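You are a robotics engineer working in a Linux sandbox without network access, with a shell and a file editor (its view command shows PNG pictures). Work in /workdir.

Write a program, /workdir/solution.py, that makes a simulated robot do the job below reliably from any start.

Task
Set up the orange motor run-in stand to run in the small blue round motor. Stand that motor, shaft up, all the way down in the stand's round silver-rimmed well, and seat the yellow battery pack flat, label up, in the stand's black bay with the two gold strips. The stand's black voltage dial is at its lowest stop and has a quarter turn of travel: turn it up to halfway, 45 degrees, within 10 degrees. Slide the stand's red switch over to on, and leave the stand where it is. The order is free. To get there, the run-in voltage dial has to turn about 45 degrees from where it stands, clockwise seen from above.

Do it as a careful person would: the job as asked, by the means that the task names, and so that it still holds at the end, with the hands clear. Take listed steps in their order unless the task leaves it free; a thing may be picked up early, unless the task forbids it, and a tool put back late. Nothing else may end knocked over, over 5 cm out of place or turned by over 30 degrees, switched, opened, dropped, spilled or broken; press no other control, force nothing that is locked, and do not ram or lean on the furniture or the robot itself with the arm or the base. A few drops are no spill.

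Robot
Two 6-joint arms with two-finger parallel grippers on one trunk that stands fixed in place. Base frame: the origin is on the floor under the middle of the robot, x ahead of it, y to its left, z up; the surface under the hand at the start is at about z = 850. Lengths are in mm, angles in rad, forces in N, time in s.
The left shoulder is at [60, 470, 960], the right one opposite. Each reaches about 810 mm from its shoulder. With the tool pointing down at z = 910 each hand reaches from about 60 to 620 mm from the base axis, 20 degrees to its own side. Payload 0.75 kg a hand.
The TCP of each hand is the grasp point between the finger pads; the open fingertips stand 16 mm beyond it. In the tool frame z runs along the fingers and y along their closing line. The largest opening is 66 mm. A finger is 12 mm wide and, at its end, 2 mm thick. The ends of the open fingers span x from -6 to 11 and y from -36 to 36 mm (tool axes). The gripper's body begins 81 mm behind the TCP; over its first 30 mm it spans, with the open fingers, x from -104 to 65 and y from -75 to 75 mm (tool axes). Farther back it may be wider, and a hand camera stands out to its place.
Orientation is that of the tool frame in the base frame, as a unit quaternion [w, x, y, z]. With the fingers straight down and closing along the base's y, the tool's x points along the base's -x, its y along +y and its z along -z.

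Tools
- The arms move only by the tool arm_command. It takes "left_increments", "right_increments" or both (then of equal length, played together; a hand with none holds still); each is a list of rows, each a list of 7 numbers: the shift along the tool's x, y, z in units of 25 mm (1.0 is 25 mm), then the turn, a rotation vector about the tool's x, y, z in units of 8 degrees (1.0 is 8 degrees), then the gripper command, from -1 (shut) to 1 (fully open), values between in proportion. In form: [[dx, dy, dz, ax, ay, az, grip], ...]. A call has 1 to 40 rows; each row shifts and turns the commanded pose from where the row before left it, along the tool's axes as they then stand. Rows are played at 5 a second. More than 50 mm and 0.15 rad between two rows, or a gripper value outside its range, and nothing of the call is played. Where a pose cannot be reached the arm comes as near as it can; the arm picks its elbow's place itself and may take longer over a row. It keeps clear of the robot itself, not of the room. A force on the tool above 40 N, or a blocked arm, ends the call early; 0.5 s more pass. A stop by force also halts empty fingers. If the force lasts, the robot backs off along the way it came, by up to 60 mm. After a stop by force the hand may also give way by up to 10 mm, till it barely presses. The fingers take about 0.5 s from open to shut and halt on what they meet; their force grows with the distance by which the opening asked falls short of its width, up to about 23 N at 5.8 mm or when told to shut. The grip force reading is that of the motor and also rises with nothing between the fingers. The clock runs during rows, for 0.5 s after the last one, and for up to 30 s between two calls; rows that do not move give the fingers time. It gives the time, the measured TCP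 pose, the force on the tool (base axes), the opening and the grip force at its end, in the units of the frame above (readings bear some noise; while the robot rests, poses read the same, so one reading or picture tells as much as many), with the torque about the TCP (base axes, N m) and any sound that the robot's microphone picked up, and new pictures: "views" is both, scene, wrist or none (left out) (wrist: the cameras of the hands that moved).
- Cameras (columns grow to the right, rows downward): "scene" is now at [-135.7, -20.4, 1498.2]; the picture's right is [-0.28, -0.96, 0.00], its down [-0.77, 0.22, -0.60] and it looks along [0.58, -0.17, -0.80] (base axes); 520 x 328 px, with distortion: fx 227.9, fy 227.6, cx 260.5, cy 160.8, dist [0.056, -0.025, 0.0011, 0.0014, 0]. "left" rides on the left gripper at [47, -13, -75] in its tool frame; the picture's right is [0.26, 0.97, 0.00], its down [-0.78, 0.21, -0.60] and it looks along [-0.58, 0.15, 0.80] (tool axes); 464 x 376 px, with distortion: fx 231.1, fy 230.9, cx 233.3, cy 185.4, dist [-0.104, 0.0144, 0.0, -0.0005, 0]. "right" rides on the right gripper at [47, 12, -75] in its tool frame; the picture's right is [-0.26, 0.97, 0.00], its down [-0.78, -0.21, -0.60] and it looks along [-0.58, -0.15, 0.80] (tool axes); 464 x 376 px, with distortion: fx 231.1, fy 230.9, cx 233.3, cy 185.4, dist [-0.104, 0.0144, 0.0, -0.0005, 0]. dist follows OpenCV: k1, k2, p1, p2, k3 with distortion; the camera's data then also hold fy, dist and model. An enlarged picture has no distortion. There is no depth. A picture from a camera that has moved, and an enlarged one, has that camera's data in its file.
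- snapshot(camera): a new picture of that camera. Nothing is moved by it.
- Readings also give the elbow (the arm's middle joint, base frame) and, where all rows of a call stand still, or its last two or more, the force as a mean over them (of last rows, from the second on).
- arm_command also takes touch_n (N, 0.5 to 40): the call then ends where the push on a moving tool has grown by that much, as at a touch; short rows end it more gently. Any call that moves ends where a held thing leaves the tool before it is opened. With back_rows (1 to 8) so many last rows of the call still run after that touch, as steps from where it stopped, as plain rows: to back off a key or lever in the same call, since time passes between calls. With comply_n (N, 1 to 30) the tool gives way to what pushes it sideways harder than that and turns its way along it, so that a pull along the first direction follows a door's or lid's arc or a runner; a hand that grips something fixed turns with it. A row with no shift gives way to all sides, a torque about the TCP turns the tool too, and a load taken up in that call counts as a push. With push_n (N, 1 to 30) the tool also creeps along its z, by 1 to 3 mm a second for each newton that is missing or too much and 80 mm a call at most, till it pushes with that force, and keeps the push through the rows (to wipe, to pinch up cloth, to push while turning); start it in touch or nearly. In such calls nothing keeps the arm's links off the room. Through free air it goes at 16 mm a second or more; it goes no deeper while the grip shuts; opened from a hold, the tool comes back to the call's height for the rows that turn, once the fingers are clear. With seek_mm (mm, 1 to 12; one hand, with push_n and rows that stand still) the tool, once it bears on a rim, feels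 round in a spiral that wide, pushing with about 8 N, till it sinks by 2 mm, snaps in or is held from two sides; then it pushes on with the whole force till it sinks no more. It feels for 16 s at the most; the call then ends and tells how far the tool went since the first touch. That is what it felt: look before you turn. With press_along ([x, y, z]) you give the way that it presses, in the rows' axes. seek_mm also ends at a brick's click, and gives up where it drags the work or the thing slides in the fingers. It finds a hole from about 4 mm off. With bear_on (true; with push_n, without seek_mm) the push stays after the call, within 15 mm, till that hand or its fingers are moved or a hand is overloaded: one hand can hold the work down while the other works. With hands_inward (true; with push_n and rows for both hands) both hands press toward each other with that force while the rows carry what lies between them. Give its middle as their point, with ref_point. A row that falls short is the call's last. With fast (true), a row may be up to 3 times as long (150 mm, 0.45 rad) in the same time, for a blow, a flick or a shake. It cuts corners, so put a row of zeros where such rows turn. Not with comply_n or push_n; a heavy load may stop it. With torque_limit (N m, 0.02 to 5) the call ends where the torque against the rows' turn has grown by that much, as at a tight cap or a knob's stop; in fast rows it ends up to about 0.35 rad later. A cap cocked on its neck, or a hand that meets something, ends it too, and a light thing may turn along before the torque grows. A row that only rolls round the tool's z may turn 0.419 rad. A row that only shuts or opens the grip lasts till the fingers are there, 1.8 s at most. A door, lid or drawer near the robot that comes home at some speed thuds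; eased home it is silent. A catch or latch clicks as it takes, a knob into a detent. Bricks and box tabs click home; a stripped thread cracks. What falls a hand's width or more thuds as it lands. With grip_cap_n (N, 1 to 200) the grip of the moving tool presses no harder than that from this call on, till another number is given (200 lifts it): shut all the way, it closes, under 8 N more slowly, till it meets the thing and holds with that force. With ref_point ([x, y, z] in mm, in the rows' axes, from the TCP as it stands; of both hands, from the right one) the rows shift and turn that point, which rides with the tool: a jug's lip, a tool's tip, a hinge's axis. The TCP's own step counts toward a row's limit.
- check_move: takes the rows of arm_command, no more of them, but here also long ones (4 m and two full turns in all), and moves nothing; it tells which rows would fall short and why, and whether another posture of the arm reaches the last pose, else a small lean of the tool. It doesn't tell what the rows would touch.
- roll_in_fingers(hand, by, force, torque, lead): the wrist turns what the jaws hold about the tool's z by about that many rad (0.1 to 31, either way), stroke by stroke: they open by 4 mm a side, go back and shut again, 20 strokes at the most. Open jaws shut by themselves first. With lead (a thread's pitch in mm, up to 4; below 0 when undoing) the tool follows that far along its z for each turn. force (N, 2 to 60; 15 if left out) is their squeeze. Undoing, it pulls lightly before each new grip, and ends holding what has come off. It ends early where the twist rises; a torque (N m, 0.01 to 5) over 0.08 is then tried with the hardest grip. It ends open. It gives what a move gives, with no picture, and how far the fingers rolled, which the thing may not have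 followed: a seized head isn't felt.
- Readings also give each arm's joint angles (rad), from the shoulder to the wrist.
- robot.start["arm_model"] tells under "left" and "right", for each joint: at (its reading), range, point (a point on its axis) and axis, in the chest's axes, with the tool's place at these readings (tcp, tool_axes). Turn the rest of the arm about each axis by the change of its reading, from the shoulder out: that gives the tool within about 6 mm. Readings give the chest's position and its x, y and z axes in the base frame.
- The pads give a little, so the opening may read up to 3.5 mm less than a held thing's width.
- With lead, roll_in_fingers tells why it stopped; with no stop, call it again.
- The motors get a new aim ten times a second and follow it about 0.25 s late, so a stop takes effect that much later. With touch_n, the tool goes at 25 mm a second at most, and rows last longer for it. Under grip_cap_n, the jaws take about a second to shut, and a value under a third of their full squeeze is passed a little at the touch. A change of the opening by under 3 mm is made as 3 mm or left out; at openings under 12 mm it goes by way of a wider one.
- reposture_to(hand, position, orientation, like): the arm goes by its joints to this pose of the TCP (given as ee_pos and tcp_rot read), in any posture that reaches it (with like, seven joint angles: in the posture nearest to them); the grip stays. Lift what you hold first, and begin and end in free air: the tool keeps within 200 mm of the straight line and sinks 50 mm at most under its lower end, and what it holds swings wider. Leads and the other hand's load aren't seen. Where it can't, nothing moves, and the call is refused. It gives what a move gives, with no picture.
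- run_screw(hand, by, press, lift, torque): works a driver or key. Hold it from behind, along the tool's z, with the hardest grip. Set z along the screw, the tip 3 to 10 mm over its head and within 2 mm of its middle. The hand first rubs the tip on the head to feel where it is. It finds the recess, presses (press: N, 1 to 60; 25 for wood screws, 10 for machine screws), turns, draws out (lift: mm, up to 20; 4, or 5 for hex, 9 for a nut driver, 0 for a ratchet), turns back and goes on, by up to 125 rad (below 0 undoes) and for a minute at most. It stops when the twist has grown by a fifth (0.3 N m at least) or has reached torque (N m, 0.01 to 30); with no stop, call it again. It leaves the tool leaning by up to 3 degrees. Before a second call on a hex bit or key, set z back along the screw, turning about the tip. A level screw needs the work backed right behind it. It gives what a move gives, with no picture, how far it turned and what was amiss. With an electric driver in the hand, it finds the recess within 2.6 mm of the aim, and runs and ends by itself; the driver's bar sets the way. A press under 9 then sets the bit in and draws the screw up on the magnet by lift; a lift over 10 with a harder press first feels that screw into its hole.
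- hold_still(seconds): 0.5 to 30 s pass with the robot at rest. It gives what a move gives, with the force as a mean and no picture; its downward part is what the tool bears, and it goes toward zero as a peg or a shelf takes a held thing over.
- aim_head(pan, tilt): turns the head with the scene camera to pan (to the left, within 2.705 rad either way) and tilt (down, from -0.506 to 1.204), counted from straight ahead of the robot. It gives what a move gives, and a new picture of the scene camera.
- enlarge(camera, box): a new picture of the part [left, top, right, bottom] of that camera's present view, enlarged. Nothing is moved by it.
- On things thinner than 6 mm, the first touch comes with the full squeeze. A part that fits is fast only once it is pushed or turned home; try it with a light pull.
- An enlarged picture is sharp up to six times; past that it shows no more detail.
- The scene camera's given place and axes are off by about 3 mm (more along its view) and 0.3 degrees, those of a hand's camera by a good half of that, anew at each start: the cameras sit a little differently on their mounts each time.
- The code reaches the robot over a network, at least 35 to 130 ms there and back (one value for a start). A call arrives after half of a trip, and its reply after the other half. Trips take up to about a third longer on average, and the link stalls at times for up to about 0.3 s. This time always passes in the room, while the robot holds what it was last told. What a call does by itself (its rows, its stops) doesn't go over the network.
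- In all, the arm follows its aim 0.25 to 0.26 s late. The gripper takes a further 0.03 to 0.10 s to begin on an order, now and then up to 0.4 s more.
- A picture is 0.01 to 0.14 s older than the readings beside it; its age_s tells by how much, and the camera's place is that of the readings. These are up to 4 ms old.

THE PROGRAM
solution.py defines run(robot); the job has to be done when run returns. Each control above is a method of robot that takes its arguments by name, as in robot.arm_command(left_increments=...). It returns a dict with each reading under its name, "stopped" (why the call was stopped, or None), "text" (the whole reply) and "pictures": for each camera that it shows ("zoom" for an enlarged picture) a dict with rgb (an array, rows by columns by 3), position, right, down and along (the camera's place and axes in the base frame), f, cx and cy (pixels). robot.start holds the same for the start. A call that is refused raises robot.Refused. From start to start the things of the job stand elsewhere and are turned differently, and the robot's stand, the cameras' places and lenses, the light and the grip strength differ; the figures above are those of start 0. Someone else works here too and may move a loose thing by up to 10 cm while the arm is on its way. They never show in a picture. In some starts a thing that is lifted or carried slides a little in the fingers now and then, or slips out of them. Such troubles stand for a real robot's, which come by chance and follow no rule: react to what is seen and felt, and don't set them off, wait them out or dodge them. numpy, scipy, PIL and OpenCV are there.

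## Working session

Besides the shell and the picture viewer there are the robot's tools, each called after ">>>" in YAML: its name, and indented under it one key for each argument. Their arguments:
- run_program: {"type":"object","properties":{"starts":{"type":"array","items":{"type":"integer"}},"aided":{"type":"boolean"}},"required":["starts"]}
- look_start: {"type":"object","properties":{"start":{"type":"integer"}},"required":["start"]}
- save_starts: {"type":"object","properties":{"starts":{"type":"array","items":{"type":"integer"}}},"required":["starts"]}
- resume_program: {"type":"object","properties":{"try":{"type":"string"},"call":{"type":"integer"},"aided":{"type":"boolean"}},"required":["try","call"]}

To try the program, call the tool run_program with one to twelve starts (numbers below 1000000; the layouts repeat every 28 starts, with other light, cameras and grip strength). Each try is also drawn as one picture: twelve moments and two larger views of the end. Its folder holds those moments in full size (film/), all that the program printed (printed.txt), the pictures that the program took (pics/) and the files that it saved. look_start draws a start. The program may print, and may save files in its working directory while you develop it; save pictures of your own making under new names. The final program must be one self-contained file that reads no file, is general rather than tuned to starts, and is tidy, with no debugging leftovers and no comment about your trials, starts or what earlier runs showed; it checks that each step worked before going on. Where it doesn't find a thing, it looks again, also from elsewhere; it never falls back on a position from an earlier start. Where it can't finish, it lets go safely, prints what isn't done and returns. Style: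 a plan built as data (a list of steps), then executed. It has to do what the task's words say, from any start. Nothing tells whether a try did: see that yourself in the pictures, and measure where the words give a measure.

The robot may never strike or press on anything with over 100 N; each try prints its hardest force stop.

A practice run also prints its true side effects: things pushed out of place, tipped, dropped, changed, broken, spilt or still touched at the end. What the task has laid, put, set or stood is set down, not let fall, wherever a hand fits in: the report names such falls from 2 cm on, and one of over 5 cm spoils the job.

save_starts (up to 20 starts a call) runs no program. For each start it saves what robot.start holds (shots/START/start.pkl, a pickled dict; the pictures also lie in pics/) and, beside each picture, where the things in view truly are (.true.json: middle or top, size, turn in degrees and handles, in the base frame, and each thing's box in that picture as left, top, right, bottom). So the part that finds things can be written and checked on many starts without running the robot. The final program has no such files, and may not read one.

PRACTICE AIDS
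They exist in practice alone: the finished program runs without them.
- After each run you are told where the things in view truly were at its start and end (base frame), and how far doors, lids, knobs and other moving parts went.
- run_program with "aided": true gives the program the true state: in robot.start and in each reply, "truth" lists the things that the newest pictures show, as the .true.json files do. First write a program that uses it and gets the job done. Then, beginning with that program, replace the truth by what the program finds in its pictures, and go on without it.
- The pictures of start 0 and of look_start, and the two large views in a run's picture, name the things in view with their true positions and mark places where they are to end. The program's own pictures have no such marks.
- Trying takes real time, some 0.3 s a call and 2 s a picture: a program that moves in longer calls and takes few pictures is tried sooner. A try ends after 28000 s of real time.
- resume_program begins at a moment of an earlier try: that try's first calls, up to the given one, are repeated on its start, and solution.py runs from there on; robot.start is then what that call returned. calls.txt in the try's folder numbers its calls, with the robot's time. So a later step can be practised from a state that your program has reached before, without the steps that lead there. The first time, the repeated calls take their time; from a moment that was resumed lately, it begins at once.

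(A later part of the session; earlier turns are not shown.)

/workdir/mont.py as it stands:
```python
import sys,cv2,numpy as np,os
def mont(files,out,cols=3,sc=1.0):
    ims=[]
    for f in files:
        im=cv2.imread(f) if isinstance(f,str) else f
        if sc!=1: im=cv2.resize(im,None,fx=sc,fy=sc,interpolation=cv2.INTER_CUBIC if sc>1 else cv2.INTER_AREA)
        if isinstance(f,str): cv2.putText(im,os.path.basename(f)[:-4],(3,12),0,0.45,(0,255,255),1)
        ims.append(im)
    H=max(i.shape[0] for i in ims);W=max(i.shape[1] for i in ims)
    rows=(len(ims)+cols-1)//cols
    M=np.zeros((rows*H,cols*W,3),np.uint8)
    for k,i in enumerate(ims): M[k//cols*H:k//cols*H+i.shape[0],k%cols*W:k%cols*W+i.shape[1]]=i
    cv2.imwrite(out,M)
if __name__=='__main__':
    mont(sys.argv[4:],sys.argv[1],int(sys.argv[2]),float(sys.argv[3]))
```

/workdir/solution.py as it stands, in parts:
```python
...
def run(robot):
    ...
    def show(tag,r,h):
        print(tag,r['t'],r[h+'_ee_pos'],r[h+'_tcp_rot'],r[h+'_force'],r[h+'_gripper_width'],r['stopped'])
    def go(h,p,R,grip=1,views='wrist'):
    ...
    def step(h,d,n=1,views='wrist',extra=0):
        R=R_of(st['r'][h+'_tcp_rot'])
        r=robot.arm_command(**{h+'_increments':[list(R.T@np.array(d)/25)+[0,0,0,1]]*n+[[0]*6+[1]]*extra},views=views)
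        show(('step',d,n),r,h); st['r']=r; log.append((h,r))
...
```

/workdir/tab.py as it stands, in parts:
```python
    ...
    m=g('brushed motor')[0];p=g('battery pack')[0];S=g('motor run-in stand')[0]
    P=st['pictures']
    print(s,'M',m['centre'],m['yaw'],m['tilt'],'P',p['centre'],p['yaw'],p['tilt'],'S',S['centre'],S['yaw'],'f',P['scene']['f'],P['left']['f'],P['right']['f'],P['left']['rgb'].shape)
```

```bash
cd /workdir; head -40 runs/005_start0/printed.txt; ls runs/005_start0; cd runs/005_start0/pics; ls *zoom.png; python3 ../../../mont.py ../../../v/a.png 4 1.0 $(ls *zoom.png | head -13 | sed 5d)
```

```text
('goal', [250, 300, 1050]) 2.2 [249.9, 296.1, 1050.7] [-0.003, -0.002, 1.0, 0.002] [9.2, -9.4, 5.9] 66.0 None
('goal', [420, -60, 960]) 4.4 [418.8, -59.3, 965.0] [0.002, -0.001, 1.0, 0.003] [-16.7, -18.8, -6.5] 66.0 None
('step', [0, 0, 0], 1) 5.2 [419.8, -58.5, 965.0] [0.002, 0.0, 1.0, 0.003] [-18.4, -20.4, -5.7] 66.0 None
('step', [0, 0, 0], 1) 6.0 [419.9, -58.5, 965.0] [0.002, 0.0, 1.0, 0.003] [-16.9, -18.9, -6.2] 66.0 None
('step', [0, 0, 0], 1) 6.8 [420.0, -58.5, 965.0] [0.002, 0.0, 1.0, 0.003] [-16.9, -17.3, -5.3] 66.0 None
('step', [1, 0, 0], 1) 7.5 [420.1, -58.5, 964.8] [0.002, 0.0, 1.0, 0.003] [-15.5, -17.5, -4.6] 66.0 None
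('step', [1, 0, 0], 1) 8.3 [420.9, -58.5, 964.1] [0.002, 0.0, 1.0, 0.003] [-19.3, -19.3, -6.2] 66.0 None
('step', [1, 0, 0], 1) 9.1 [421.8, -58.5, 963.5] [0.002, 0.0, 1.0, 0.003] [-18.4, -21.3, -5.9] 66.0 None
('step', [1, 0, 0], 1) 9.9 [423.0, -58.7, 963.3] [0.002, 0.0, 1.0, 0.003] [-17.8, -20.0, -6.7] 66.0 None
('step', [1, 0, 0], 1) 10.7 [423.8, -58.9, 963.3] [0.002, 0.0, 1.0, 0.003] [-20.0, -21.3, -6.6] 66.0 None
('step', [1, 0, 0], 1) 11.5 [424.7, -59.3, 963.5] [0.002, 0.0, 1.0, 0.003] [-19.5, -20.1, -6.2] 66.0 None
('step', [1, 0, 0], 1) 12.3 [426.0, -58.2, 963.4] [0.002, 0.0, 1.0, 0.003] [-19.2, -21.2, -7.2] 66.0 None
('step', [-1, 0, 0], 1) 13.2 [425.9, -58.4, 963.1] [0.001, 0.0, 1.0, 0.003] [5.0, 6.7, 4.9] 66.0 None
('step', [-1, 0, 0], 1) 13.9 [425.1, -59.2, 960.1] [-0.001, 0.0, 1.0, 0.0] [7.4, 8.8, 6.0] 66.0 None
('step', [-1, 0, 0], 1) 14.7 [424.8, -59.4, 959.3] [-0.002, 0.0, 1.0, -0.001] [8.7, 9.0, 5.7] 66.0 None
('step', [-1, 0, 0], 1) 15.5 [424.4, -59.8, 957.6] [-0.003, 0.0, 1.0, -0.002] [10.3, 10.8, 6.1] 66.0 None
('step', [-1, 0, 0], 1) 16.3 [424.0, -60.4, 954.2] [-0.004, 0.0, 1.0, -0.004] [13.2, 13.7, 4.8] 66.0 None
('step', [-1, 0, 0], 1) 17.1 [423.3, -60.5, 952.0] [-0.005, -0.001, 1.0, -0.005] [14.6, 14.5, 4.9] 66.0 None
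('step', [-1, 0, 0], 1) 18.0 [421.9, -60.7, 950.0] [-0.007, -0.001, 1.0, -0.007] [16.7, 17.6, 4.4] 66.0 None
('step', [-1, 0, 0], 1) 18.8 [421.1, -60.4, 948.3] [-0.008, -0.001, 1.0, -0.008] [17.1, 18.5, 4.0] 66.0 None
('step', [-1, 0, 0], 1) 19.6 [420.3, -60.2, 947.4] [-0.009, -0.001, 1.0, -0.009] [17.9, 19.7, 4.3] 66.0 None
('step', [0, 1, 0], 1) 20.4 [420.0, -60.0, 947.5] [-0.009, -0.001, 1.0, -0.009] [3.1, 1.3, -2.9] 66.0 None
('step', [0, 1, 0], 1) 21.2 [419.6, -59.1, 948.4] [-0.008, -0.001, 1.0, -0.008] [-5.7, -6.8, -6.1] 66.0 None
('step', [0, 1, 0], 1) 22.0 [419.5, -57.7, 950.3] [-0.006, -0.001, 1.0, -0.005] [-8.3, -9.7, -6.9] 66.0 None
('step', [0, 1, 0], 1) 22.8 [419.4, -57.2, 952.3] [-0.005, -0.001, 1.0, -0.005] [-8.1, -11.7, -7.2] 66.0 None
('step', [0, 1, 0], 1) 23.7 [419.5, -56.3, 953.6] [-0.004, -0.001, 1.0, -0.003] [-10.4, -13.7, -7.0] 66.0 None
('step', [0, 1, 0], 1) 24.5 [418.6, -55.1, 955.0] [-0.004, -0.001, 1.0, -0.003] [-8.9, -12.4, -5.7] 66.0 None
('step', [0, 0, -1], 1) 25.3 [419.0, -54.4, 956.4] [-0.002, -0.001, 1.0, -0.001] [-12.9, -15.5, -5.6] 66.0 None
('step', [0, 0, -1], 1) 26.1 [418.9, -54.3, 956.4] [-0.002, -0.001, 1.0, -0.001] [-0.5, -1.8, 1.5] 66.0 None
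('step', [0, 0, -1], 1) 26.9 [418.9, -54.2, 956.3] [-0.002, -0.001, 1.0, -0.001] [5.6, 5.3, 4.3] 66.0 None
('step', [0, 0, -1], 1) 27.7 [419.1, -53.9, 956.1] [-0.002, -0.001, 1.0, 0.0] [3.0, 2.4, 3.3] 66.0 None
('step', [0, 0, -1], 1) 28.5 [419.4, -53.6, 956.1] [-0.001, -0.001, 1.0, 0.001] [3.1, 2.9, 3.8] 66.0 None
('step', [0, 0, -1], 1) 29.3 [419.1, -53.8, 954.0] [-0.001, -0.001, 1.0, 0.0] [8.1, 8.4, 6.4] 66.0 None
('step', [0, 0, 1], 1) 30.1 [419.1, -53.8, 953.8] [-0.001, -0.001, 1.0, 0.0] [4.2, 5.7, 4.0] 66.0 None
('step', [0, 0, 1], 1) 30.9 [419.1, -53.8, 953.7] [-0.001, -0.001, 1.0, 0.0] [-3.3, -3.2, -1.1] 66.0 None
('step', [0, 0, 1], 1) 31.7 [418.9, -54.0, 953.7] [-0.002, -0.001, 1.0, -0.001] [-6.3, -7.6, -3.4] 66.0 None
('step', [0, 0, 1], 1) 32.5 [418.9, -53.9, 956.0] [-0.002, -0.001, 1.0, 0.0] [-13.9, -17.1, -7.2] 66.0 None
('step', [0, 0, 1], 1) 33.3 [418.8, -53.9, 957.7] [-0.002, -0.001, 1.0, 0.0] [-13.9, -17.2, -6.5] 66.0 None
('step', [0, 0, 1], 1) 34.1 [418.7, -53.9, 957.8] [-0.002, -0.001, 1.0, -0.001] [-6.3, -8.2, -3.7] 66.0 None
('step', [0, 0, 0], 10) 36.7 [418.7, -53.9, 957.9] [-0.002, -0.001, 1.0, -0.001] [-5.0, -6.8, -2.2] 66.0 None
calls.txt
film
film.png
log.pkl
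pics
printed.txt
solution.py
048_zoom.png
051_zoom.png
053_zoom.png
056_zoom.png
058_zoom.png
061_zoom.png
063_zoom.png
065_zoom.png
068_zoom.png
073_zoom.png
076_zoom.png
078_zoom.png
081_zoom.png
083_zoom.png
```

View /workdir/v/a.png

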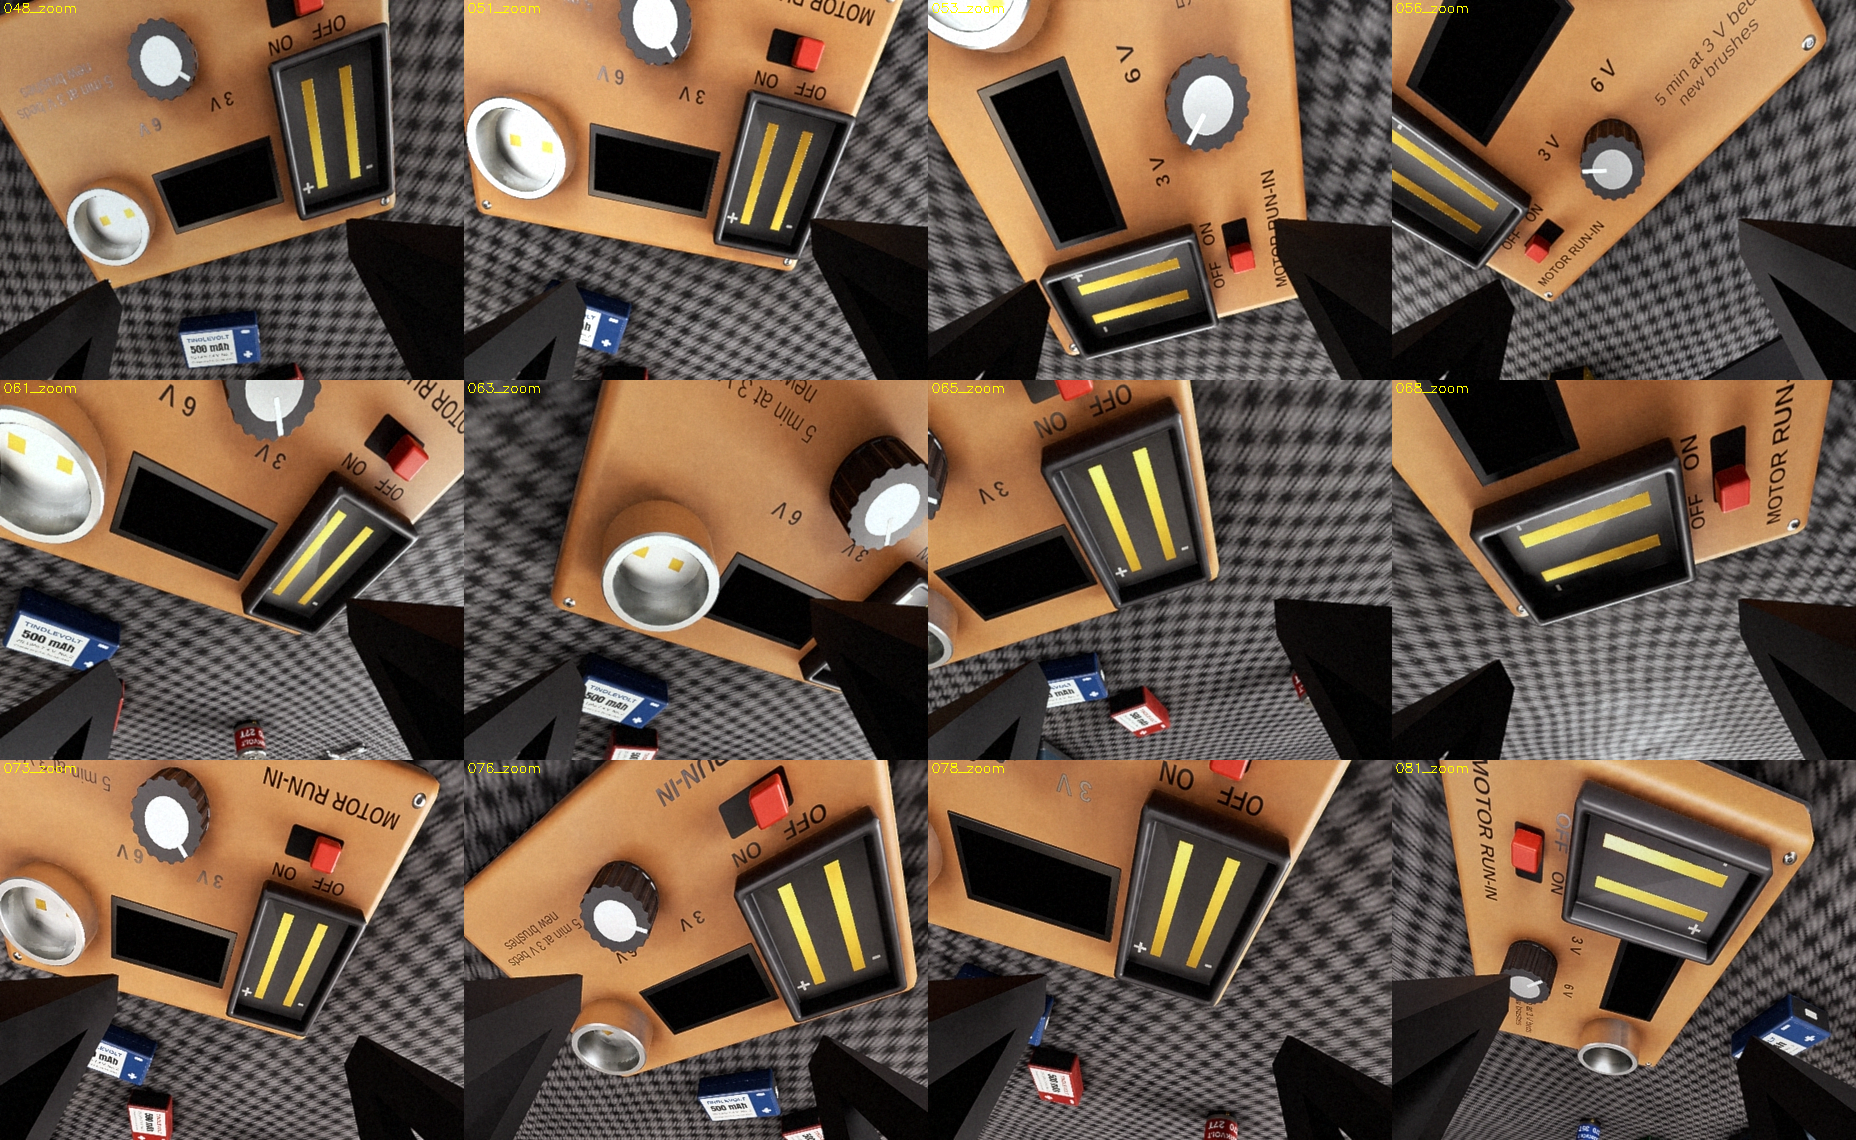

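```bash
cd /workdir; cat > kin.py <<'E'
import numpy as np
from scipy.spatial.transform import Rotation as Rot
def R_of(q): return Rot.from_quat([q[1],q[2],q[3],q[0]]).as_matrix()
J=[0,1,3,4,5,6]
class Kin:
    def __init__(s,m,chest):
        s.at=np.array(m['at'])[J]; s.p=np.array(m['point'])[J]+chest; s.a=np.array(m['axis'])[J]; s.a/=np.linalg.norm(s.a,axis=1)[:,None]
        s.tcp=np.array(m['tcp'])+chest; s.R=Rot.from_matrix(np.array(m['tool_axes']).T).as_matrix()
    def fk(s,q):
        R=np.eye(3);t=np.zeros(3);ax=[];pt=[]
        for a,p,d in zip(s.a,s.p,q-s.at):
            ax.append(R@a);pt.append(R@p+t)
            r=Rot.from_rotvec(a*d).as_matrix()
            t=t+R@(p-r@p);R=R@r
        P=R@s.tcp+t; ax=np.array(ax)
        return P,R@s.R,np.vstack([np.cross(ax,P-np.array(pt)).T,ax.T])
    def ik(s,P,R,q):
        q=np.array(q,float)
        for i in range(30):
            p,r,Jm=s.fk(q)
            e=np.r_[P-p,Rot.from_matrix(R@r.T).as_rotvec()]
            d=np.linalg.solve(Jm,e); q+=d*min(1,0.3/np.abs(d).max()) if np.abs(d).max()>0 else 0
            if np.abs(d).max()<1e-6: break
        return q
E
python3 - <<'E'
import pickle,numpy as np
from kin import *
np.set_printoptions(precision=1,suppress=True,linewidth=200)
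s=pickle.load(open('shots/0/start.pkl','rb'))
log=pickle.load(open('runs/005_start0/log.pkl','rb'))
K=Kin(s['arm_model']['right'],np.array(s['chest position']))
steps=[[0,0,0]]*4+[[1,0,0]]*7+[[-1,0,0]]*9+[[0,1,0]]*6+[[0,0,-1]]*6+[[0,0,1]]*6+[[0,0,0]]
c=np.array([420.,-60,960]);R=np.diag([-1.,1,-1])
for d,(h,r) in zip(steps,log[1:]):
    c=c+d
    q=np.array(r['right_joint angles'])[J]
    qm=K.ik(np.array(r['right_ee_pos']),R_of(r['right_tcp_rot']),q)
    qc=K.ik(c,R,q)
    Jm=K.fk(q)[2]
    tau=Jm.T@np.r_[np.array(r['right_force'])/1000,r['right_torque']]
    print(d,c,(qc*1000),'err',(q-qc)*1000,'tau',tau,'fkerr',K.fk(q)[0]-r['right_ee_pos'])
E
```

```text
[0, 0, 0] [420. -60. 960.] [ 850.   738.9  771.9    0.6 1631.2  849.2] err [ 2.  -3.9 -8.9  1.4  7.8  2.8] tau [ 0.1  3.1  6.1 -0.   4.7  0.1] fkerr [ 0.2  0.2 -0.2]
[0, 0, 0] [420. -60. 960.] [ 850.   738.9  771.9    0.6 1631.2  849.2] err [  2.    1.1 -17.9   1.4  10.8   0.8] tau [ 0.2  2.6  6.2 -0.   5.1  0.1] fkerr [-0.1  0.2 -0.2]
[0, 0, 0] [420. -60. 960.] [ 850.   738.9  771.9    0.6 1631.2  849.2] err [  2.    1.1 -19.9   1.4  10.8   0.8] tau [ 0.1  2.9  6.  -0.   4.7  0. ] fkerr [0.  0.4 0.4]
[0, 0, 0] [420. -60. 960.] [ 850.   738.9  771.9    0.6 1631.2  849.2] err [  2.    1.1 -19.9   1.4  10.8   0.8] tau [0.7 2.4 5.5 0.2 4.5 0. ] fkerr [-0.1  0.4  0.4]
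[1, 0, 0] [421. -60. 960.] [ 848.7  742.9  764.6    0.6 1634.5  847.8] err [  3.3  -0.9 -12.6   1.4   7.5   2.2] tau [ 0.   2.2  5.3 -0.1  4.5  0.1] fkerr [-0.2  0.5 -0.5]
[1, 0, 0] [422. -60. 960.] [ 847.3  746.9  757.3    0.6 1637.8  846.5] err [ 2.7 -2.9 -8.3  1.4  4.2  1.5] tau [0.9 2.9 6.3 0.2 5.1 0.1] fkerr [ 0.2  0.1 -0. ]
[1, 0, 0] [423. -60. 960.] [ 845.9  751.   749.8    0.6 1641.2  845.1] err [ 2.1 -4.  -4.8  1.4  0.8  2.9] tau [-0.2  2.8  6.4 -0.1  5.3  0. ] fkerr [ 0.6 -0.   0.1]
[1, 0, 0] [424. -60. 960.] [ 844.6  755.1  742.2    0.6 1644.6  843.7] err [ 1.4 -3.1 -4.2  1.4  3.4  2.3] tau [ 0.   3.4  6.5 -0.   5.1  0. ] fkerr [ 0.2 -0.5 -0.3]
[1, 0, 0] [425. -60. 960.] [ 843.2  759.3  734.5    0.6 1648.1  842.4] err [ 2.8 -5.3 -3.5  1.4  0.9  2.6] tau [0.4 3.1 6.7 0.1 5.4 0.1] fkerr [0.1 0.4 0.7]
[1, 0, 0] [426. -60. 960.] [ 841.8  763.6  726.7    0.6 1651.7  841. ] err [ 3.2 -4.6 -2.7  1.4  3.3  2. ] tau [0.7 2.9 6.3 0.2 5.2 0. ] fkerr [-0.3  0.5 -0.2]
[1, 0, 0] [427. -60. 960.] [ 840.5  767.9  718.8    0.6 1655.3  839.6] err [ 2.5  0.1 -9.8  1.4  6.7  3.4] tau [ 0.1  3.5  6.7 -0.   5.3  0. ] fkerr [-0.  -0.4 -0.5]
[-1, 0, 0] [426. -60. 960.] [ 841.8  763.6  726.7    0.6 1651.7  841. ] err [  1.2   4.4 -17.7   1.4  10.3   2. ] tau [ 0.3 -2.4 -2.6  0.1 -1.4  0. ] fkerr [ 0.1 -0.2 -0.2]
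[-1, 0, 0] [425. -60. 960.] [ 843.2  759.3  734.5    0.6 1648.1  842.4] err [ -0.2   6.7 -15.5   1.4   7.9   0.6] tau [ 0.1 -2.9 -3.4  0.  -1.9  0. ] fkerr [0.5 0.2 0.9]
[-1, 0, 0] [424. -60. 960.] [ 844.6  755.1  742.2    0.6 1644.6  843.7] err [ -1.6  10.9 -19.2   1.4  10.4  -0.7] tau [-0.3 -2.7 -3.5 -0.2 -2.1  0. ] fkerr [0.5 0.  0.5]
[-1, 0, 0] [423. -60. 960.] [ 845.9  751.   749.8    0.6 1641.2  845.1] err [ -2.9  15.  -19.8   1.4  11.8  -2.1] tau [-0.3 -3.  -4.1 -0.2 -2.6  0. ] fkerr [ 0.4 -0.2  0.1]
[-1, 0, 0] [422. -60. 960.] [ 847.3  746.9  757.3    0.6 1637.8  846.5] err [ -4.3  19.1 -15.3   1.4   8.2  -3.5] tau [-0.4 -2.4 -4.5 -0.2 -3.4 -0.1] fkerr [ 0.3 -0.2 -0.1]
[-1, 0, 0] [421. -60. 960.] [ 848.7  742.9  764.6    0.6 1634.5  847.8] err [ -3.7  23.1 -15.6   1.4   7.5  -4.8] tau [-0.7 -2.5 -4.9 -0.4 -3.7 -0. ] fkerr [-0.2  0.3  0. ]
[-1, 0, 0] [420. -60. 960.] [ 850.   738.9  771.9    0.6 1631.2  849.2] err [ -4.   27.1 -15.9   1.4   9.8  -4.2] tau [-0.4 -2.3 -5.4 -0.2 -4.5 -0. ] fkerr [ 0.1  0.  -0. ]
[-1, 0, 0] [419. -60. 960.] [ 851.4  735.   779.1    0.6 1628.   850.6] err [ -3.4  31.  -16.1   1.4   9.   -5.6] tau [-0.3 -2.1 -5.5 -0.1 -4.6 -0.1] fkerr [-0.3  0.1 -0.4]
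[-1, 0, 0] [418. -60. 960.] [ 852.8  731.1  786.1    0.6 1624.8  852. ] err [ -4.8  32.9 -20.1   1.4  10.2  -6. ] tau [-0.2 -2.3 -5.9 -0.1 -4.9 -0. ] fkerr [ 0.4 -0.2  0.7]
[0, 1, 0] [418. -59. 960.] [ 854.   735.5  778.     0.6 1628.4  853.2] err [ -4.   28.5 -12.    1.4   6.6  -5.2] tau [-0.8  1.5  0.3 -0.3 -0.7 -0. ] fkerr [-0.1  0.3  0.6]
[0, 1, 0] [418. -58. 960.] [ 855.2  740.   769.8    0.6 1632.1  854.4] err [-3.2 24.  -6.8  1.4  2.9 -4.4] tau [-0.1  3.2  3.3 -0.1  1.5 -0. ] fkerr [-0.1  0.5  0.6]
[0, 1, 0] [418. -57. 960.] [ 856.4  744.6  761.5    0.6 1635.9  855.6] err [-3.4 19.4 -4.5  1.4  1.1 -3.6] tau [ 0.   3.5  4.  -0.1  2.1 -0.1] fkerr [0.  0.  0.4]
[0, 1, 0] [418. -56. 960.] [ 857.6  749.2  753.     0.6 1639.7  856.8] err [-4.6 14.8 -3.   1.4  1.3 -4.8] tau [-0.8  3.7  4.4 -0.3  2.4 -0. ] fkerr [ 0.5 -0.1  0.5]
[0, 1, 0] [418. -55. 960.] [ 858.8  753.9  744.4    0.6 1643.6  858. ] err [-3.8 10.1  0.6  1.4 -1.6 -5. ] tau [-0.6  3.6  4.8 -0.3  3.  -0. ] fkerr [-0.   0.3  0.7]
[0, 1, 0] [418. -54. 960.] [ 860.   758.7  735.7    0.6 1647.6  859.2] err [-3.   5.3  6.3  1.4 -3.6 -4.2] tau [-0.7  2.9  4.2 -0.3  2.7 -0. ] fkerr [ 0.2 -0.1  0.2]
[0, 0, -1] [418. -54. 959.] [ 860.   758.2  739.9    0.6 1643.9  859.2] err [-3.   5.8 -2.9  1.4  2.1 -4.2] tau [-0.2  2.8  4.9 -0.1  3.7 -0. ] fkerr [ 0.1 -0.4  0.3]
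[0, 0, -1] [418. -54. 958.] [ 860.   757.8  744.     0.6 1640.2  859.2] err [-3.   6.2 -7.   1.4  5.8 -4.2] tau [-0.4 -0.8 -0.1 -0.2  0.4 -0. ] fkerr [ 0.2 -0.5  0.3]
[0, 0, -1] [418. -54. 957.] [ 860.   757.4  748.2    0.6 1636.5  859.2] err [ -1.    6.6 -11.2   1.4   7.5  -4.2] tau [-0.4 -2.  -2.3 -0.2 -1.1 -0. ] fkerr [-0.4  0.4  0.4]
[0, 0, -1] [418. -54. 956.] [ 860.   757.   752.2    0.6 1632.8  859.2] err [ -1.    7.  -15.2   1.4   9.2  -4.2] tau [-0.3 -1.5 -1.3 -0.1 -0.4 -0.1] fkerr [-0.3  0.4  0.6]
[0, 0, -1] [418. -54. 955.] [ 860.   756.6  756.2    0.6 1629.2  859.1] err [ -1.    7.4 -19.2   1.4  11.8  -4.1] tau [-0.3 -1.7 -1.5 -0.1 -0.5  0. ] fkerr [-0.5  0.2  0.6]
[0, 0, -1] [418. -54. 954.] [ 860.   756.3  760.2    0.6 1625.5  859.1] err [ -1.    7.7 -16.2   1.4   8.5  -4.1] tau [-0.3 -3.2 -3.7 -0.2 -2.  -0. ] fkerr [-0.1  0.5  0.6]
[0, 0, 1] [418. -54. 955.] [ 860.   756.6  756.2    0.6 1629.2  859.1] err [ -1.    7.4 -11.2   1.4   4.8  -4.1] tau [ 0.3 -2.1 -2.3  0.1 -1.3 -0. ] fkerr [-0.2  0.4  0.5]
[0, 0, 1] [418. -54. 956.] [ 860.   757.   752.2    0.6 1632.8  859.2] err [-1.   7.  -7.2  1.4  1.2 -4.2] tau [0.2 0.3 0.9 0.  0.6 0. ] fkerr [-0.2  0.4  0.6]
[0, 0, 1] [418. -54. 957.] [ 860.   757.4  748.2    0.6 1636.5  859.2] err [-1.   6.6 -4.2  1.4 -1.5 -4.2] tau [-0.1  1.6  2.4 -0.1  1.6 -0. ] fkerr [-0.   0.6  0.9]
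[0, 0, 1] [418. -54. 958.] [ 860.   757.8  744.     0.6 1640.2  859.2] err [-1.   8.2 -9.   1.4  3.8 -4.2] tau [-0.3  3.7  5.8 -0.1  4.1 -0. ] fkerr [-0.2  0.4  0.2]
[0, 0, 1] [418. -54. 959.] [ 860.   758.2  739.9    0.6 1643.9  859.2] err [-1.   7.8 -9.9  1.4  4.1 -4.2] tau [-0.4  3.3  5.5 -0.2  4.   0. ] fkerr [ 0.   0.4 -0. ]
[0, 0, 1] [418. -54. 960.] [ 860.   758.7  735.7    0.6 1647.6  859.2] err [-1.   7.3 -5.7  1.4  1.4 -4.2] tau [-0.3  1.6  2.5 -0.1  1.7  0. ] fkerr [-0.   0.3 -0.1]
[0, 0, 0] [418. -54. 960.] [ 860.   758.7  735.7    0.6 1647.6  859.2] err [-1.   7.3 -5.7  1.4  1.4 -4.2] tau [-0.4  0.9  1.8 -0.1  1.4  0. ] fkerr [-0.   0.3 -0.2]
```

```bash
cd /workdir; python3 - <<'E'
import pickle,numpy as np,cv2
log=pickle.load(open('runs/005_start0/log.pkl','rb'))
p=log[-1][1]['pictures']['zoom']
R=np.array([p['right'],p['down'],p['along']]).T
s=7
u,v=np.meshgrid(np.arange(-85*s,85*s),np.arange(-65*s,65*s))
lx,ly=u/s,-v/s
P=np.stack([400+ly,-50-lx,np.full(lx.shape,876.)],-1)
c=(P-p['position'])@R
m=(c[...,:2]/c[...,2:]*p['f']+[p['cx'],p['cy']]).astype(np.float32)
im=cv2.remap(p['rgb'][...,::-1].copy(),m,None,cv2.INTER_CUBIC)
for x in range(-80,81,10):
    cv2.line(im,((x+85)*s,0),((x+85)*s,im.shape[0]),(0,255,0),1); cv2.putText(im,str(x),((x+85)*s,12),0,.45,(0,255,255))
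for y in range(-60,61,10):
    cv2.line(im,(0,(65-y)*s),(im.shape[1],(65-y)*s),(0,255,0),1); cv2.putText(im,str(y),(0,(65-y)*s),0,.45,(0,255,255))
cv2.imwrite('v/a.png',im)
E
```

```text
(no output)
```

View /workdir/v/a.png

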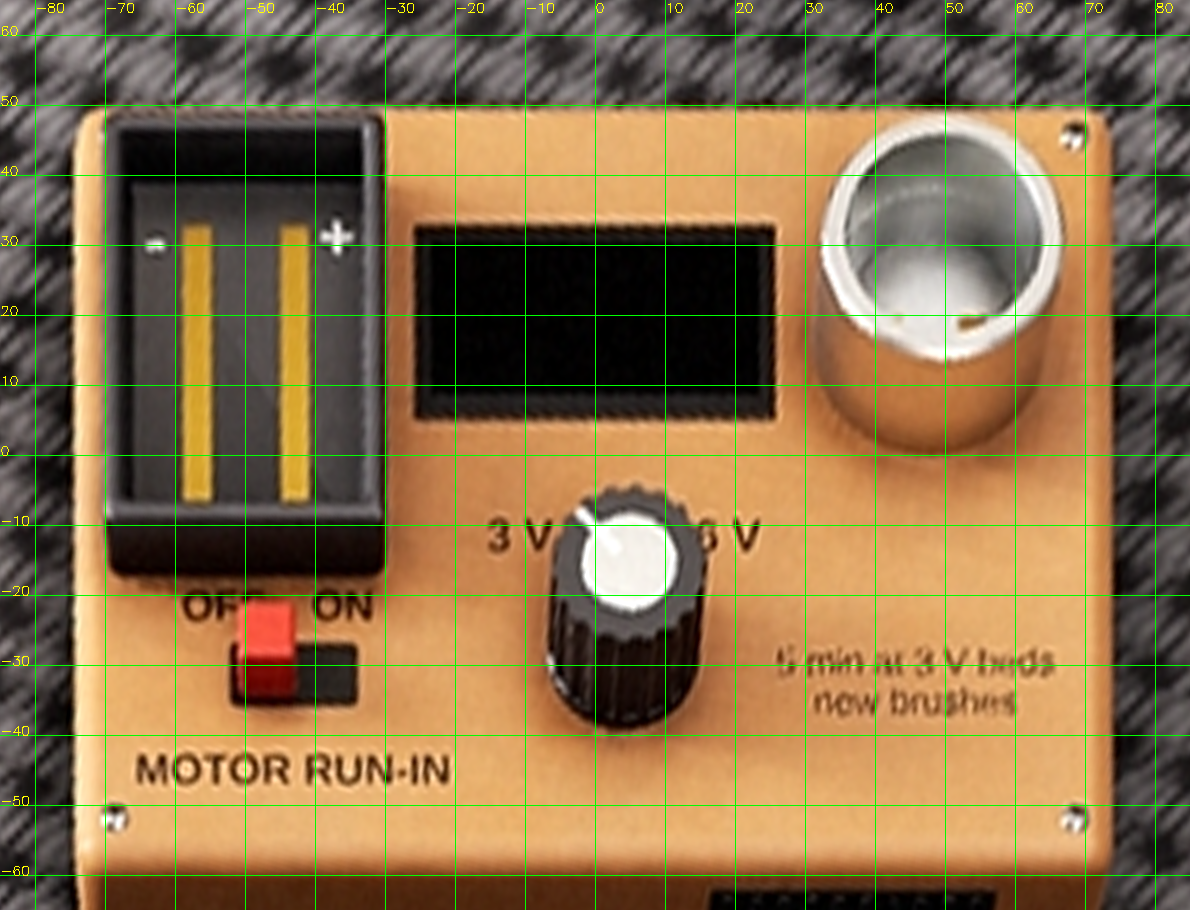

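```bash
cd /workdir; cat > vis.py <<'E'
import cv2
import numpy as np
from scipy.ndimage import map_coordinates
from scipy.spatial.transform import Rotation


def pose(rot=None, pos=(0, 0, 0)):
    T = np.eye(4)
    if rot is not None:
        T[:3, :3] = rot
    T[:3, 3] = pos
    return T


def turn(axis, degrees):
    return Rotation.from_euler(axis, degrees, degrees=True).as_matrix()


def apply(T, points):
    return np.asarray(points, float) @ T[:3, :3].T + T[:3, 3]


inv = np.linalg.inv


def box(x, y, half_x, half_y, *heights):
    return np.array([(x + i * half_x, y + j * half_y, z) for z in heights for i in (-1, 1) for j in (-1, 1)], float)


def ring(x, y, radius, *heights):
    a = np.linspace(0, 2 * np.pi, 40, endpoint=False)
    return np.vstack([np.c_[x + radius * np.cos(a), y + radius * np.sin(a), np.full(len(a), z)] for z in heights])


def rounded_box(half_x, half_y, low, high, radius):
    a, e = np.meshgrid(np.radians([0, 30, 60, 90]), np.radians([0, 22, 45, 68, 90]))
    corner = np.c_[half_x - radius + radius * (np.cos(a) * np.cos(e)).ravel(),
                   half_y - radius + radius * (np.sin(a) * np.cos(e)).ravel(),
                   high - radius + radius * np.sin(e).ravel()]
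    corner = np.vstack([corner, corner[:4] * [1, 1, 0] + [0, 0, low]])
    return np.vstack([corner * [i, j, 1] for i in (-1, 1) for j in (-1, 1)])


class View:
    def __init__(self, picture):
        self.T = pose(np.array([picture[k] for k in ("right", "down", "along")]).T, picture["position"])
        self.T[:3, :3] = Rotation.from_matrix(self.T[:3, :3]).as_matrix()
        self.focal = np.array([picture["f"], picture.get("fy", picture["f"])], float)
        self.centre = np.array([picture["cx"], picture["cy"]], float)
        self.dist = np.array(picture.get("dist", np.zeros(5)), float)
        self.raw = picture["rgb"]
        self.height, self.width = self.raw.shape[:2]
        rgb = cv2.GaussianBlur(self.raw.astype(np.float32), (0, 0), 0.7)
        r, g, b = np.moveaxis(rgb, 2, 0)
        self.rgb = rgb
        self.channel = {"warm": r - b, "light": (r + g + b) / 3, "blue": b - (r + g) / 2, "red": r - g, "b": b}
        self.blind = []

    def flat(self, points):
        local = (np.asarray(points, float) - self.T[:3, 3]) @ self.T[:3, :3]
        return local[..., :2] / np.maximum(local[..., 2:], 1.0)

    def project(self, points):
        flat = self.flat(points)
        x, y = flat[..., 0], flat[..., 1]
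        k1, k2, p1, p2, k3 = self.dist
        rr = x * x + y * y
        gain = 1 + rr * (k1 + rr * (k2 + rr * k3))
        bent = np.stack([x * gain + 2 * p1 * x * y + p2 * (rr + 2 * x * x),
                         y * gain + 2 * p2 * x * y + p1 * (rr + 2 * y * y)], -1)
        return bent * self.focal + self.centre

    def sample(self, name, pixels):
        return map_coordinates(self.channel[name], [pixels[..., 1], pixels[..., 0]], order=1, mode="nearest")

    def shows(self, pixels, margin=3):
        return ((pixels >= margin) & (pixels <= np.array([self.width, self.height]) - 1 - margin)).all(-1)

    def outline(self, points):
        """The points that make up the convex outline in the picture, in order."""
        flat = self.flat(points).astype(np.float32) * 1000
        return points[cv2.convexHull(flat, returnPoints=False)[:, 0]]

    def depth_inside(self, solid, points):
        """How many pixels inside the solid's outline the points appear (negative: outside)."""
        corners = self.flat(self.outline(solid))
        sides = np.roll(corners, -1, 0) - corners
        inward = np.c_[-sides[:, 1], sides[:, 0]] / (np.linalg.norm(sides, axis=1)[:, None] + 1e-12)
        return (self.flat(points) @ inward.T - (corners * inward).sum(1)).min(1) * self.focal[0]


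class Edge:
    """The outline of a convex solid, which has more (sign 1) or less (-1) of a colour than what is round it."""
    def __init__(self, solid, colour, sign, within=(), hidden_by=(), weight=1.0):
        self.solid, self.colour, self.sign = solid, colour, sign
        self.within, self.hidden_by, self.weight = within, hidden_by, weight


def edge_points(view, T, edge, spacing=4.0):
    corners = view.outline(apply(T, edge.solid))
    closed = np.vstack([corners, corners[:1]])
    run = np.r_[0, np.cumsum(np.linalg.norm(np.diff(view.flat(closed), axis=0), axis=1))] * view.focal[0]
    at = np.linspace(0, run[-1], int(np.clip(run[-1] / spacing, 12, 300)), endpoint=False) + 0.37 * spacing
    at = at[at < run[-1]]
    k = np.clip(np.searchsorted(run, at) - 1, 0, len(corners) - 1)
    side = closed[k + 1] - closed[k]
    points = closed[k] + side * ((at - run[k]) / (run[k + 1] - run[k] + 1e-9))[:, None]
    pixels = view.project(points)
    along = view.project(points + side * 0.01) - pixels
    along /= np.linalg.norm(along, axis=1)[:, None] + 1e-12
    keep = view.shows(pixels) & (np.abs(view.flat(points)).max(1) < 1.5)
    for solid in edge.within:
        keep &= view.depth_inside(apply(T, solid), points) > 1.5
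    for solid in [apply(T, s) for s in edge.hidden_by] + view.blind:
        keep &= view.depth_inside(solid, points) < -2.5
    return points[keep], pixels[keep], np.c_[along[:, 1], -along[:, 0]][keep]


def find_edges(view, T, edges, reach):
    """Searches across each outline; gives the points, their pixels as found, the normals and weights."""
    steps = np.arange(-reach - 1.5, reach + 1.6, 0.5)
    found = []
    for number, edge in enumerate(edges):
        points, pixels, normals = edge_points(view, T, edge)
        if not len(points):
            continue
        lines = pixels[:, None] + steps[None, :, None] * normals[:, None]
        aside = np.c_[-normals[:, 1], normals[:, 0]][:, None]
        profile = sum(view.sample(edge.colour, lines + k * aside) for k in (-1, 0, 1)) / 3
        drop = edge.sign * (profile[:, :-4] - profile[:, 4:])
        offsets = steps[2:-2]
        best = np.argmax(drop[:, 1:-1] * np.exp(-0.5 * (offsets[1:-1] / (reach + 1)) ** 2), 1) + 1
        rows = np.arange(len(points))
        for _ in range(2):
            best = np.clip(best + np.argmax([drop[rows, best + k] for k in (-1, 0, 1)], 0) - 1, 1, len(offsets) - 2)
        a, b, c = (drop[rows, best + k] for k in (-1, 0, 1))
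        shift = offsets[best] + 0.25 * np.clip((a - c) / np.minimum(a - 2 * b + c, -1e-6), -2, 2)
        weight = edge.weight * np.clip((b - 6) / 20, 0, 1) * (b >= np.maximum(a, c))
        found.append((points, pixels + shift[:, None] * normals, normals, weight, np.full(len(points), number)))
    return [np.concatenate(column) for column in zip(*found)] if found else None


def nudge(T, step):
    return pose(Rotation.from_rotvec(step[3:]).as_matrix() @ T[:3, :3], T[:3, 3] + step[:3])


def fit(view, guess, edges, reaches, loose=(30, 30, 30, 0.15, 0.15, 0.15)):
    """Lays a model's outlines on a picture; gives its pose and the share of outline that agrees."""
    T = guess.copy()
    prior = 1 / np.square(loose)
    share = 0.0
    for reach in reaches:
        found = find_edges(view, T, edges, reach)
        if found is None or len(found[0]) < 20:
            return T, 0.0
        points, pixels, normals, weight, _ = found
        local = apply(inv(T), points)
        for scale in (1.0, 0.5, 0.3):
            def miss(P):
                return ((view.project(apply(P, local)) - pixels) * normals).sum(1)
            error = miss(T)
            slope = np.stack([(miss(nudge(T, d)) - error) / d.sum() for d in np.diag([0.1] * 3 + [1e-3] * 3)], 1)
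            w = weight / (1 + (error / (scale * reach)) ** 2) ** 2
            off = np.r_[T[:3, 3] - guess[:3, 3], Rotation.from_matrix(T[:3, :3] @ guess[:3, :3].T).as_rotvec()]
            T = nudge(T, -np.linalg.solve(slope.T @ (slope * w[:, None]) + np.diag(prior),
                                          slope.T @ (w * error) + prior * off))
        share = float(np.mean((np.abs(miss(T)) < 1.5) & (weight > 0.1)))
    return T, share
E
cat > cal.py <<'E'
import pickle,numpy as np,cv2
from vis import *
from kin import R_of
np.set_printoptions(precision=2,suppress=True,linewidth=200)
D=dict(bx=75,by=55,bz0=4,br=3,dx=0,dy=21.5,dhx=26,dhy=13.5,dz=27,bayx=19.5,bayy=28.5,bayz=36,gx=7,gw=2,gy=14,gl=20,gz=28.1,wr=17,wz=42,dr=10.7,dtz=43,cr=7,sx=-43,sy=-28.3,shx=9,shy=4.3,drt=10.7)
def model(D):
    body=rounded_box(D['bx'],D['by'],D['bz0'],26,D['br'])
    disp=box(D['dx'],D['dy'],D['dhx'],D['dhy'],26,D['dz'])
    bay=rounded_box(D['bayx'],D['bayy'],26,D['bayz'],1)+[-50,14,0]
    mouth=box(-50,14,17,26,D['bayz'])
    well=ring(48,20,D['wr'],26,D['wz']); rim=ring(48,20,D['wr'],D['wz'])
    dial=np.vstack([ring(4,-26,D['dr'],26),ring(4,-26,D['drt'],D['dtz'])]); cap=ring(4,-26,D['cr'],D['dtz'])
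    slot=box(D['sx'],D['sy'],D['shx'],D['shy'],26.1); knob=box(-47,-28.3,4.5,4.5,26,34)
    return [Edge(body,'warm',1,(),[bay,well,dial,knob]),
      Edge(disp,'warm',-1,[body],[bay,well,dial]),
      Edge(bay,'warm',-1,[body],[disp,dial,knob,slot]),
      Edge(dial,'warm',-1,[body],[disp,bay,well]),
      Edge(rim,'warm',-1,[body],[disp,dial]),
      Edge(slot,'warm',-1,[body],[knob,bay,dial]),
      Edge(cap,'light',1),
      Edge(box(-50-D['gx'],D['gy'],D['gw'],D['gl'],D['gz']),'warm',1,[mouth]),
      Edge(box(-50+D['gx'],D['gy'],D['gw'],D['gl'],D['gz']),'warm',1,[mouth])]
def fingers(tool,w):
    out=[]
    for s in (-1,1):
        out.append(apply(tool,np.vstack([box(2,s*(w/2+1),8,3,17),box(0,s*(w/2+12),18,14,-45)])))
    return out
def tool_of(r,h): return pose(R_of(r[h+'_tcp_rot']),r[h+'_ee_pos'])
def draw(view,T,edges,im=None):
    im=view.raw[...,::-1].copy() if im is None else im
    for e in edges:
        for p in edge_points(view,T,e)[1]: cv2.circle(im,(int(p[0]*16),int(p[1]*16)),8,(0,255,0),-1,cv2.LINE_AA,4)
    for b in view.blind:
        o=view.outline(b); o=np.vstack([np.linspace(a,c,10) for a,c in zip(o,np.roll(o,-1,0))]); o=o[np.abs(view.flat(o)).max(1)<1.5]
        cv2.polylines(im,[view.project(o).astype(np.int32)],False,(255,0,255))
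    return im
if __name__=='__main__':
    log=pickle.load(open('runs/005_start0/log.pkl','rb'))
    S=pose(turn('z',-90),(400,-50,850))
    E=model(D); ims=[]; res=[]
    prev=S
    for i,(h,r) in enumerate(log):
        if not r.get('pictures'): continue
        k,p=list(r['pictures'].items())[0]
        v=View(p)
        if h!='scene': v.blind=fingers(tool_of(r,h),r[h+'_gripper_width'])
        T,sh=fit(v,prev if (k=='zoom' and h!='scene') else S,E,[30,20,14,10,6,4,3,2] if k!='zoom' else [8,4,3,2])
        prev=T
        res.append((h,k,v,T,sh))
        if h!='scene':
            tool=tool_of(r,h); true=S@inv(T)@tool
            print(i,h,k,'%.2f'%sh,np.array(r[h+'_ee_pos']),'true-read',true[:3,3]-tool[:3,3],Rotation.from_matrix(true[:3,:3]@tool[:3,:3].T).as_rotvec(degrees=True))
        if i>38 and k!='zoom': ims.append(draw(v,T,E))
    from mont import mont
    mont(ims[:12],'v/a.png',4,1)
    pickle.dump(res,open('res.pkl','wb'))
E
python3 cal.py
```

```text
1 right right 1.00 [418.8 -59.3 965. ] true-read [-2.8   2.38 -0.78] [ 0.56  0.12 -1.99]
5 right right 0.99 [420.1 -58.5 964.8] true-read [-2.12  3.16 -1.26] [ 0.5   0.11 -1.95]
6 right right 0.99 [420.9 -58.5 964.1] true-read [-2.23  3.06 -1.29] [ 0.54  0.11 -1.98]
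7 right right 0.99 [421.8 -58.5 963.5] true-read [-1.91  3.14 -1.11] [ 0.47  0.03 -1.98]
8 right right 0.99 [423.  -58.7 963.3] true-read [-2.23  2.95 -1.  ] [ 0.51 -0.   -1.95]
9 right right 0.99 [423.8 -58.9 963.3] true-read [-2.    3.01 -1.09] [ 0.53  0.08 -1.96]
10 right right 1.00 [424.7 -59.3 963.5] true-read [-2.24  3.11 -1.17] [ 0.44 -0.03 -2.  ]
11 right right 0.98 [426.  -58.2 963.4] true-read [-1.97  3.12 -1.16] [ 0.49  0.04 -1.96]
12 right right 0.98 [425.9 -58.4 963.1] true-read [-1.96  3.3  -1.19] [ 0.44  0.03 -1.97]
13 right right 1.00 [425.1 -59.2 960.1] true-read [-2.06  3.28 -1.11] [ 0.46 -0.06 -1.97]
14 right right 0.99 [424.8 -59.4 959.3] true-read [-1.99  3.12 -1.04] [ 0.46  0.01 -1.99]
15 right right 1.00 [424.4 -59.8 957.6] true-read [-2.19  3.12 -1.39] [ 0.48  0.05 -1.99]
16 right right 1.00 [424.  -60.4 954.2] true-read [-1.81  3.21 -1.34] [ 0.48  0.03 -1.98]
17 right right 1.00 [423.3 -60.5 952. ] true-read [-1.93  3.35 -0.51] [ 0.52 -0.05 -2.02]
18 right right 1.00 [421.9 -60.7 950. ] true-read [-2.    3.07 -1.28] [ 0.52  0.06 -2.02]
19 right right 1.00 [421.1 -60.4 948.3] true-read [-1.77  3.11 -1.42] [ 0.49  0.04 -2.02]
20 right right 1.00 [420.3 -60.2 947.4] true-read [-2.02  2.94 -1.3 ] [ 0.49  0.02 -2.02]
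21 right right 1.00 [420.  -60.  947.5] true-read [-2.04  2.91 -1.3 ] [ 0.51  0.04 -2.02]
22 right right 1.00 [419.6 -59.1 948.4] true-read [-2.13  2.92 -1.26] [ 0.57  0.06 -2.  ]
23 right right 1.00 [419.5 -57.7 950.3] true-read [-1.9   2.81 -1.38] [ 0.54  0.1  -1.99]
24 right right 1.00 [419.4 -57.2 952.3] true-read [-2.09  3.06 -1.12] [ 0.57  0.1  -1.98]
25 right right 1.00 [419.5 -56.3 953.6] true-read [-1.69  2.77 -1.53] [ 0.54  0.11 -1.98]
26 right right 0.97 [418.6 -55.1 955. ] true-read [-1.87  3.   -1.47] [ 0.57  0.15 -1.97]
27 right right 0.95 [419.  -54.4 956.4] true-read [-1.94  3.13 -1.46] [ 0.54  0.08 -1.98]
28 right right 0.95 [418.9 -54.3 956.4] true-read [-1.92  3.2  -1.5 ] [ 0.55  0.13 -1.96]
29 right right 0.95 [418.9 -54.2 956.3] true-read [-1.84  3.16 -1.46] [ 0.58  0.13 -1.99]
30 right right 0.94 [419.1 -53.9 956.1] true-read [-1.94  3.24 -1.44] [ 0.52  0.09 -1.99]
31 right right 0.94 [419.4 -53.6 956.1] true-read [-1.83  2.99 -1.07] [ 0.58  0.12 -1.96]
32 right right 0.95 [419.1 -53.8 954. ] true-read [-1.94  3.08 -1.18] [ 0.53  0.13 -1.99]
33 right right 0.96 [419.1 -53.8 953.8] true-read [-1.94  2.97 -1.17] [ 0.6   0.17 -1.99]
34 right right 0.96 [419.1 -53.8 953.7] true-read [-1.93  2.91 -1.16] [ 0.63  0.2  -1.98]
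35 right right 0.95 [418.9 -54.  953.7] true-read [-2.04  3.14 -1.24] [ 0.48  0.11 -2.  ]
36 right right 0.94 [418.9 -53.9 956. ] true-read [-1.96  2.81 -1.19] [ 0.55  0.1  -2.  ]
37 right right 0.94 [418.8 -53.9 957.7] true-read [-2.12  3.23 -1.23] [ 0.49  0.04 -1.99]
38 right right 0.94 [418.7 -53.9 957.8] true-read [-2.06  3.29 -1.26] [ 0.49  0.04 -1.99]
39 right right 0.94 [418.7 -53.9 957.9] true-read [-1.88  3.17 -1.17] [ 0.54  0.13 -1.99]
40 right right 0.90 [428.4 -48.8 965.4] true-read [-2.3   3.04 -1.36] [ 0.44 -0.02 -1.97]
41 right zoom 0.83 [428.4 -48.8 965.4] true-read [-2.51  3.24 -1.44] [ 0.18 -0.19 -2.04]
42 right right 1.00 [429.6 -33.4 961.3] true-read [-2.29  3.51 -0.87] [ 0.45  0.   -2.02]
43 right zoom 0.82 [429.6 -33.4 961.3] true-read [-2.85  3.43 -0.97] [ 0.48 -0.4  -1.99]
44 right right 0.99 [401.1 -20.6 927.4] true-read [-4.12  0.96 -1.21] [ 0.11 -0.12 -2.05]
45 right zoom 0.80 [401.1 -20.6 927.4] true-read [-4.27  1.05 -1.31] [-0.01 -0.24 -2.02]
46 right right 0.96 [368.2 -49.  949.8] true-read [-3.13  0.   -0.71] [ 0.31 -0.1  -2.25]
47 right zoom 0.89 [368.2 -49.  949.8] true-read [-2.2   0.23 -0.79] [ 0.11  0.67 -1.93]
48 right right 0.95 [383.2 -70.3 962.5] true-read [-0.55  0.01 -1.37] [ 0.58  0.12 -2.06]
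49 right zoom 0.89 [383.2 -70.3 962.5] true-read [-0.44  0.43 -1.27] [ 0.45  0.21 -1.99]
50 right right 0.97 [418.2 -50.6 945.2] true-read [-2.6   3.18 -0.48] [ 0.82  0.88 -1.96]
51 right zoom 0.89 [418.2 -50.6 945.2] true-read [-2.53  2.9  -0.72] [ 1.04  0.89 -1.85]
52 right right 0.94 [420.9 -92.9 926.5] true-read [-2.39  3.18 -0.5 ] [ 0.59  0.56 -2.02]
53 right zoom 0.86 [420.9 -92.9 926.5] true-read [-2.34  3.11 -1.16] [ 0.76  0.24 -1.95]
54 right right 0.96 [413.4  -4.9 947.3] true-read [-1.85  3.2  -1.7 ] [ 1.22  0.21 -1.71]
55 right zoom 0.78 [413.4  -4.9 947.3] true-read [-1.99  3.48 -1.88] [ 1.12  0.18 -1.9 ]
56 right right 0.98 [413.    1.5 930.4] true-read [-2.73  1.75 -1.48] [ 1.27  1.76 -1.5 ]
57 right zoom 0.88 [413.    1.5 930.4] true-read [-2.53  1.65 -1.71] [ 1.37  1.69 -1.32]
60 left left 0.95 [400.4 -18.3 960.3] true-read [-0.25  0.33  0.44] [-2.22  2.03  0.18]
61 left zoom 0.83 [400.4 -18.3 960.3] true-read [-0.49 -0.22 -0.79] [-2.02  1.84  0.07]
62 left left 0.97 [398.  -30.8 937.7] true-read [-0.06 -0.16  1.03] [-2.81  1.91  0.59]
63 left zoom 0.85 [398.  -30.8 937.7] true-read [-0.21 -0.28  0.94] [-2.77  1.87  0.57]
64 left left 0.96 [416.1   0.3 939.1] true-read [-0.41  1.52 -2.92] [-2.8   1.69  0.23]
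65 left zoom 0.82 [416.1   0.3 939.1] true-read [-0.39  1.34 -2.47] [-2.8   1.92  0.08]
66 left left 0.89 [411.6  -0.1 942.9] true-read [ 1.37 -0.17  4.34] [-2.73  1.4   1.49]
67 left zoom 0.82 [411.6  -0.1 942.9] true-read [ 1.6  -0.31  4.31] [-2.6   1.63  1.31]
```

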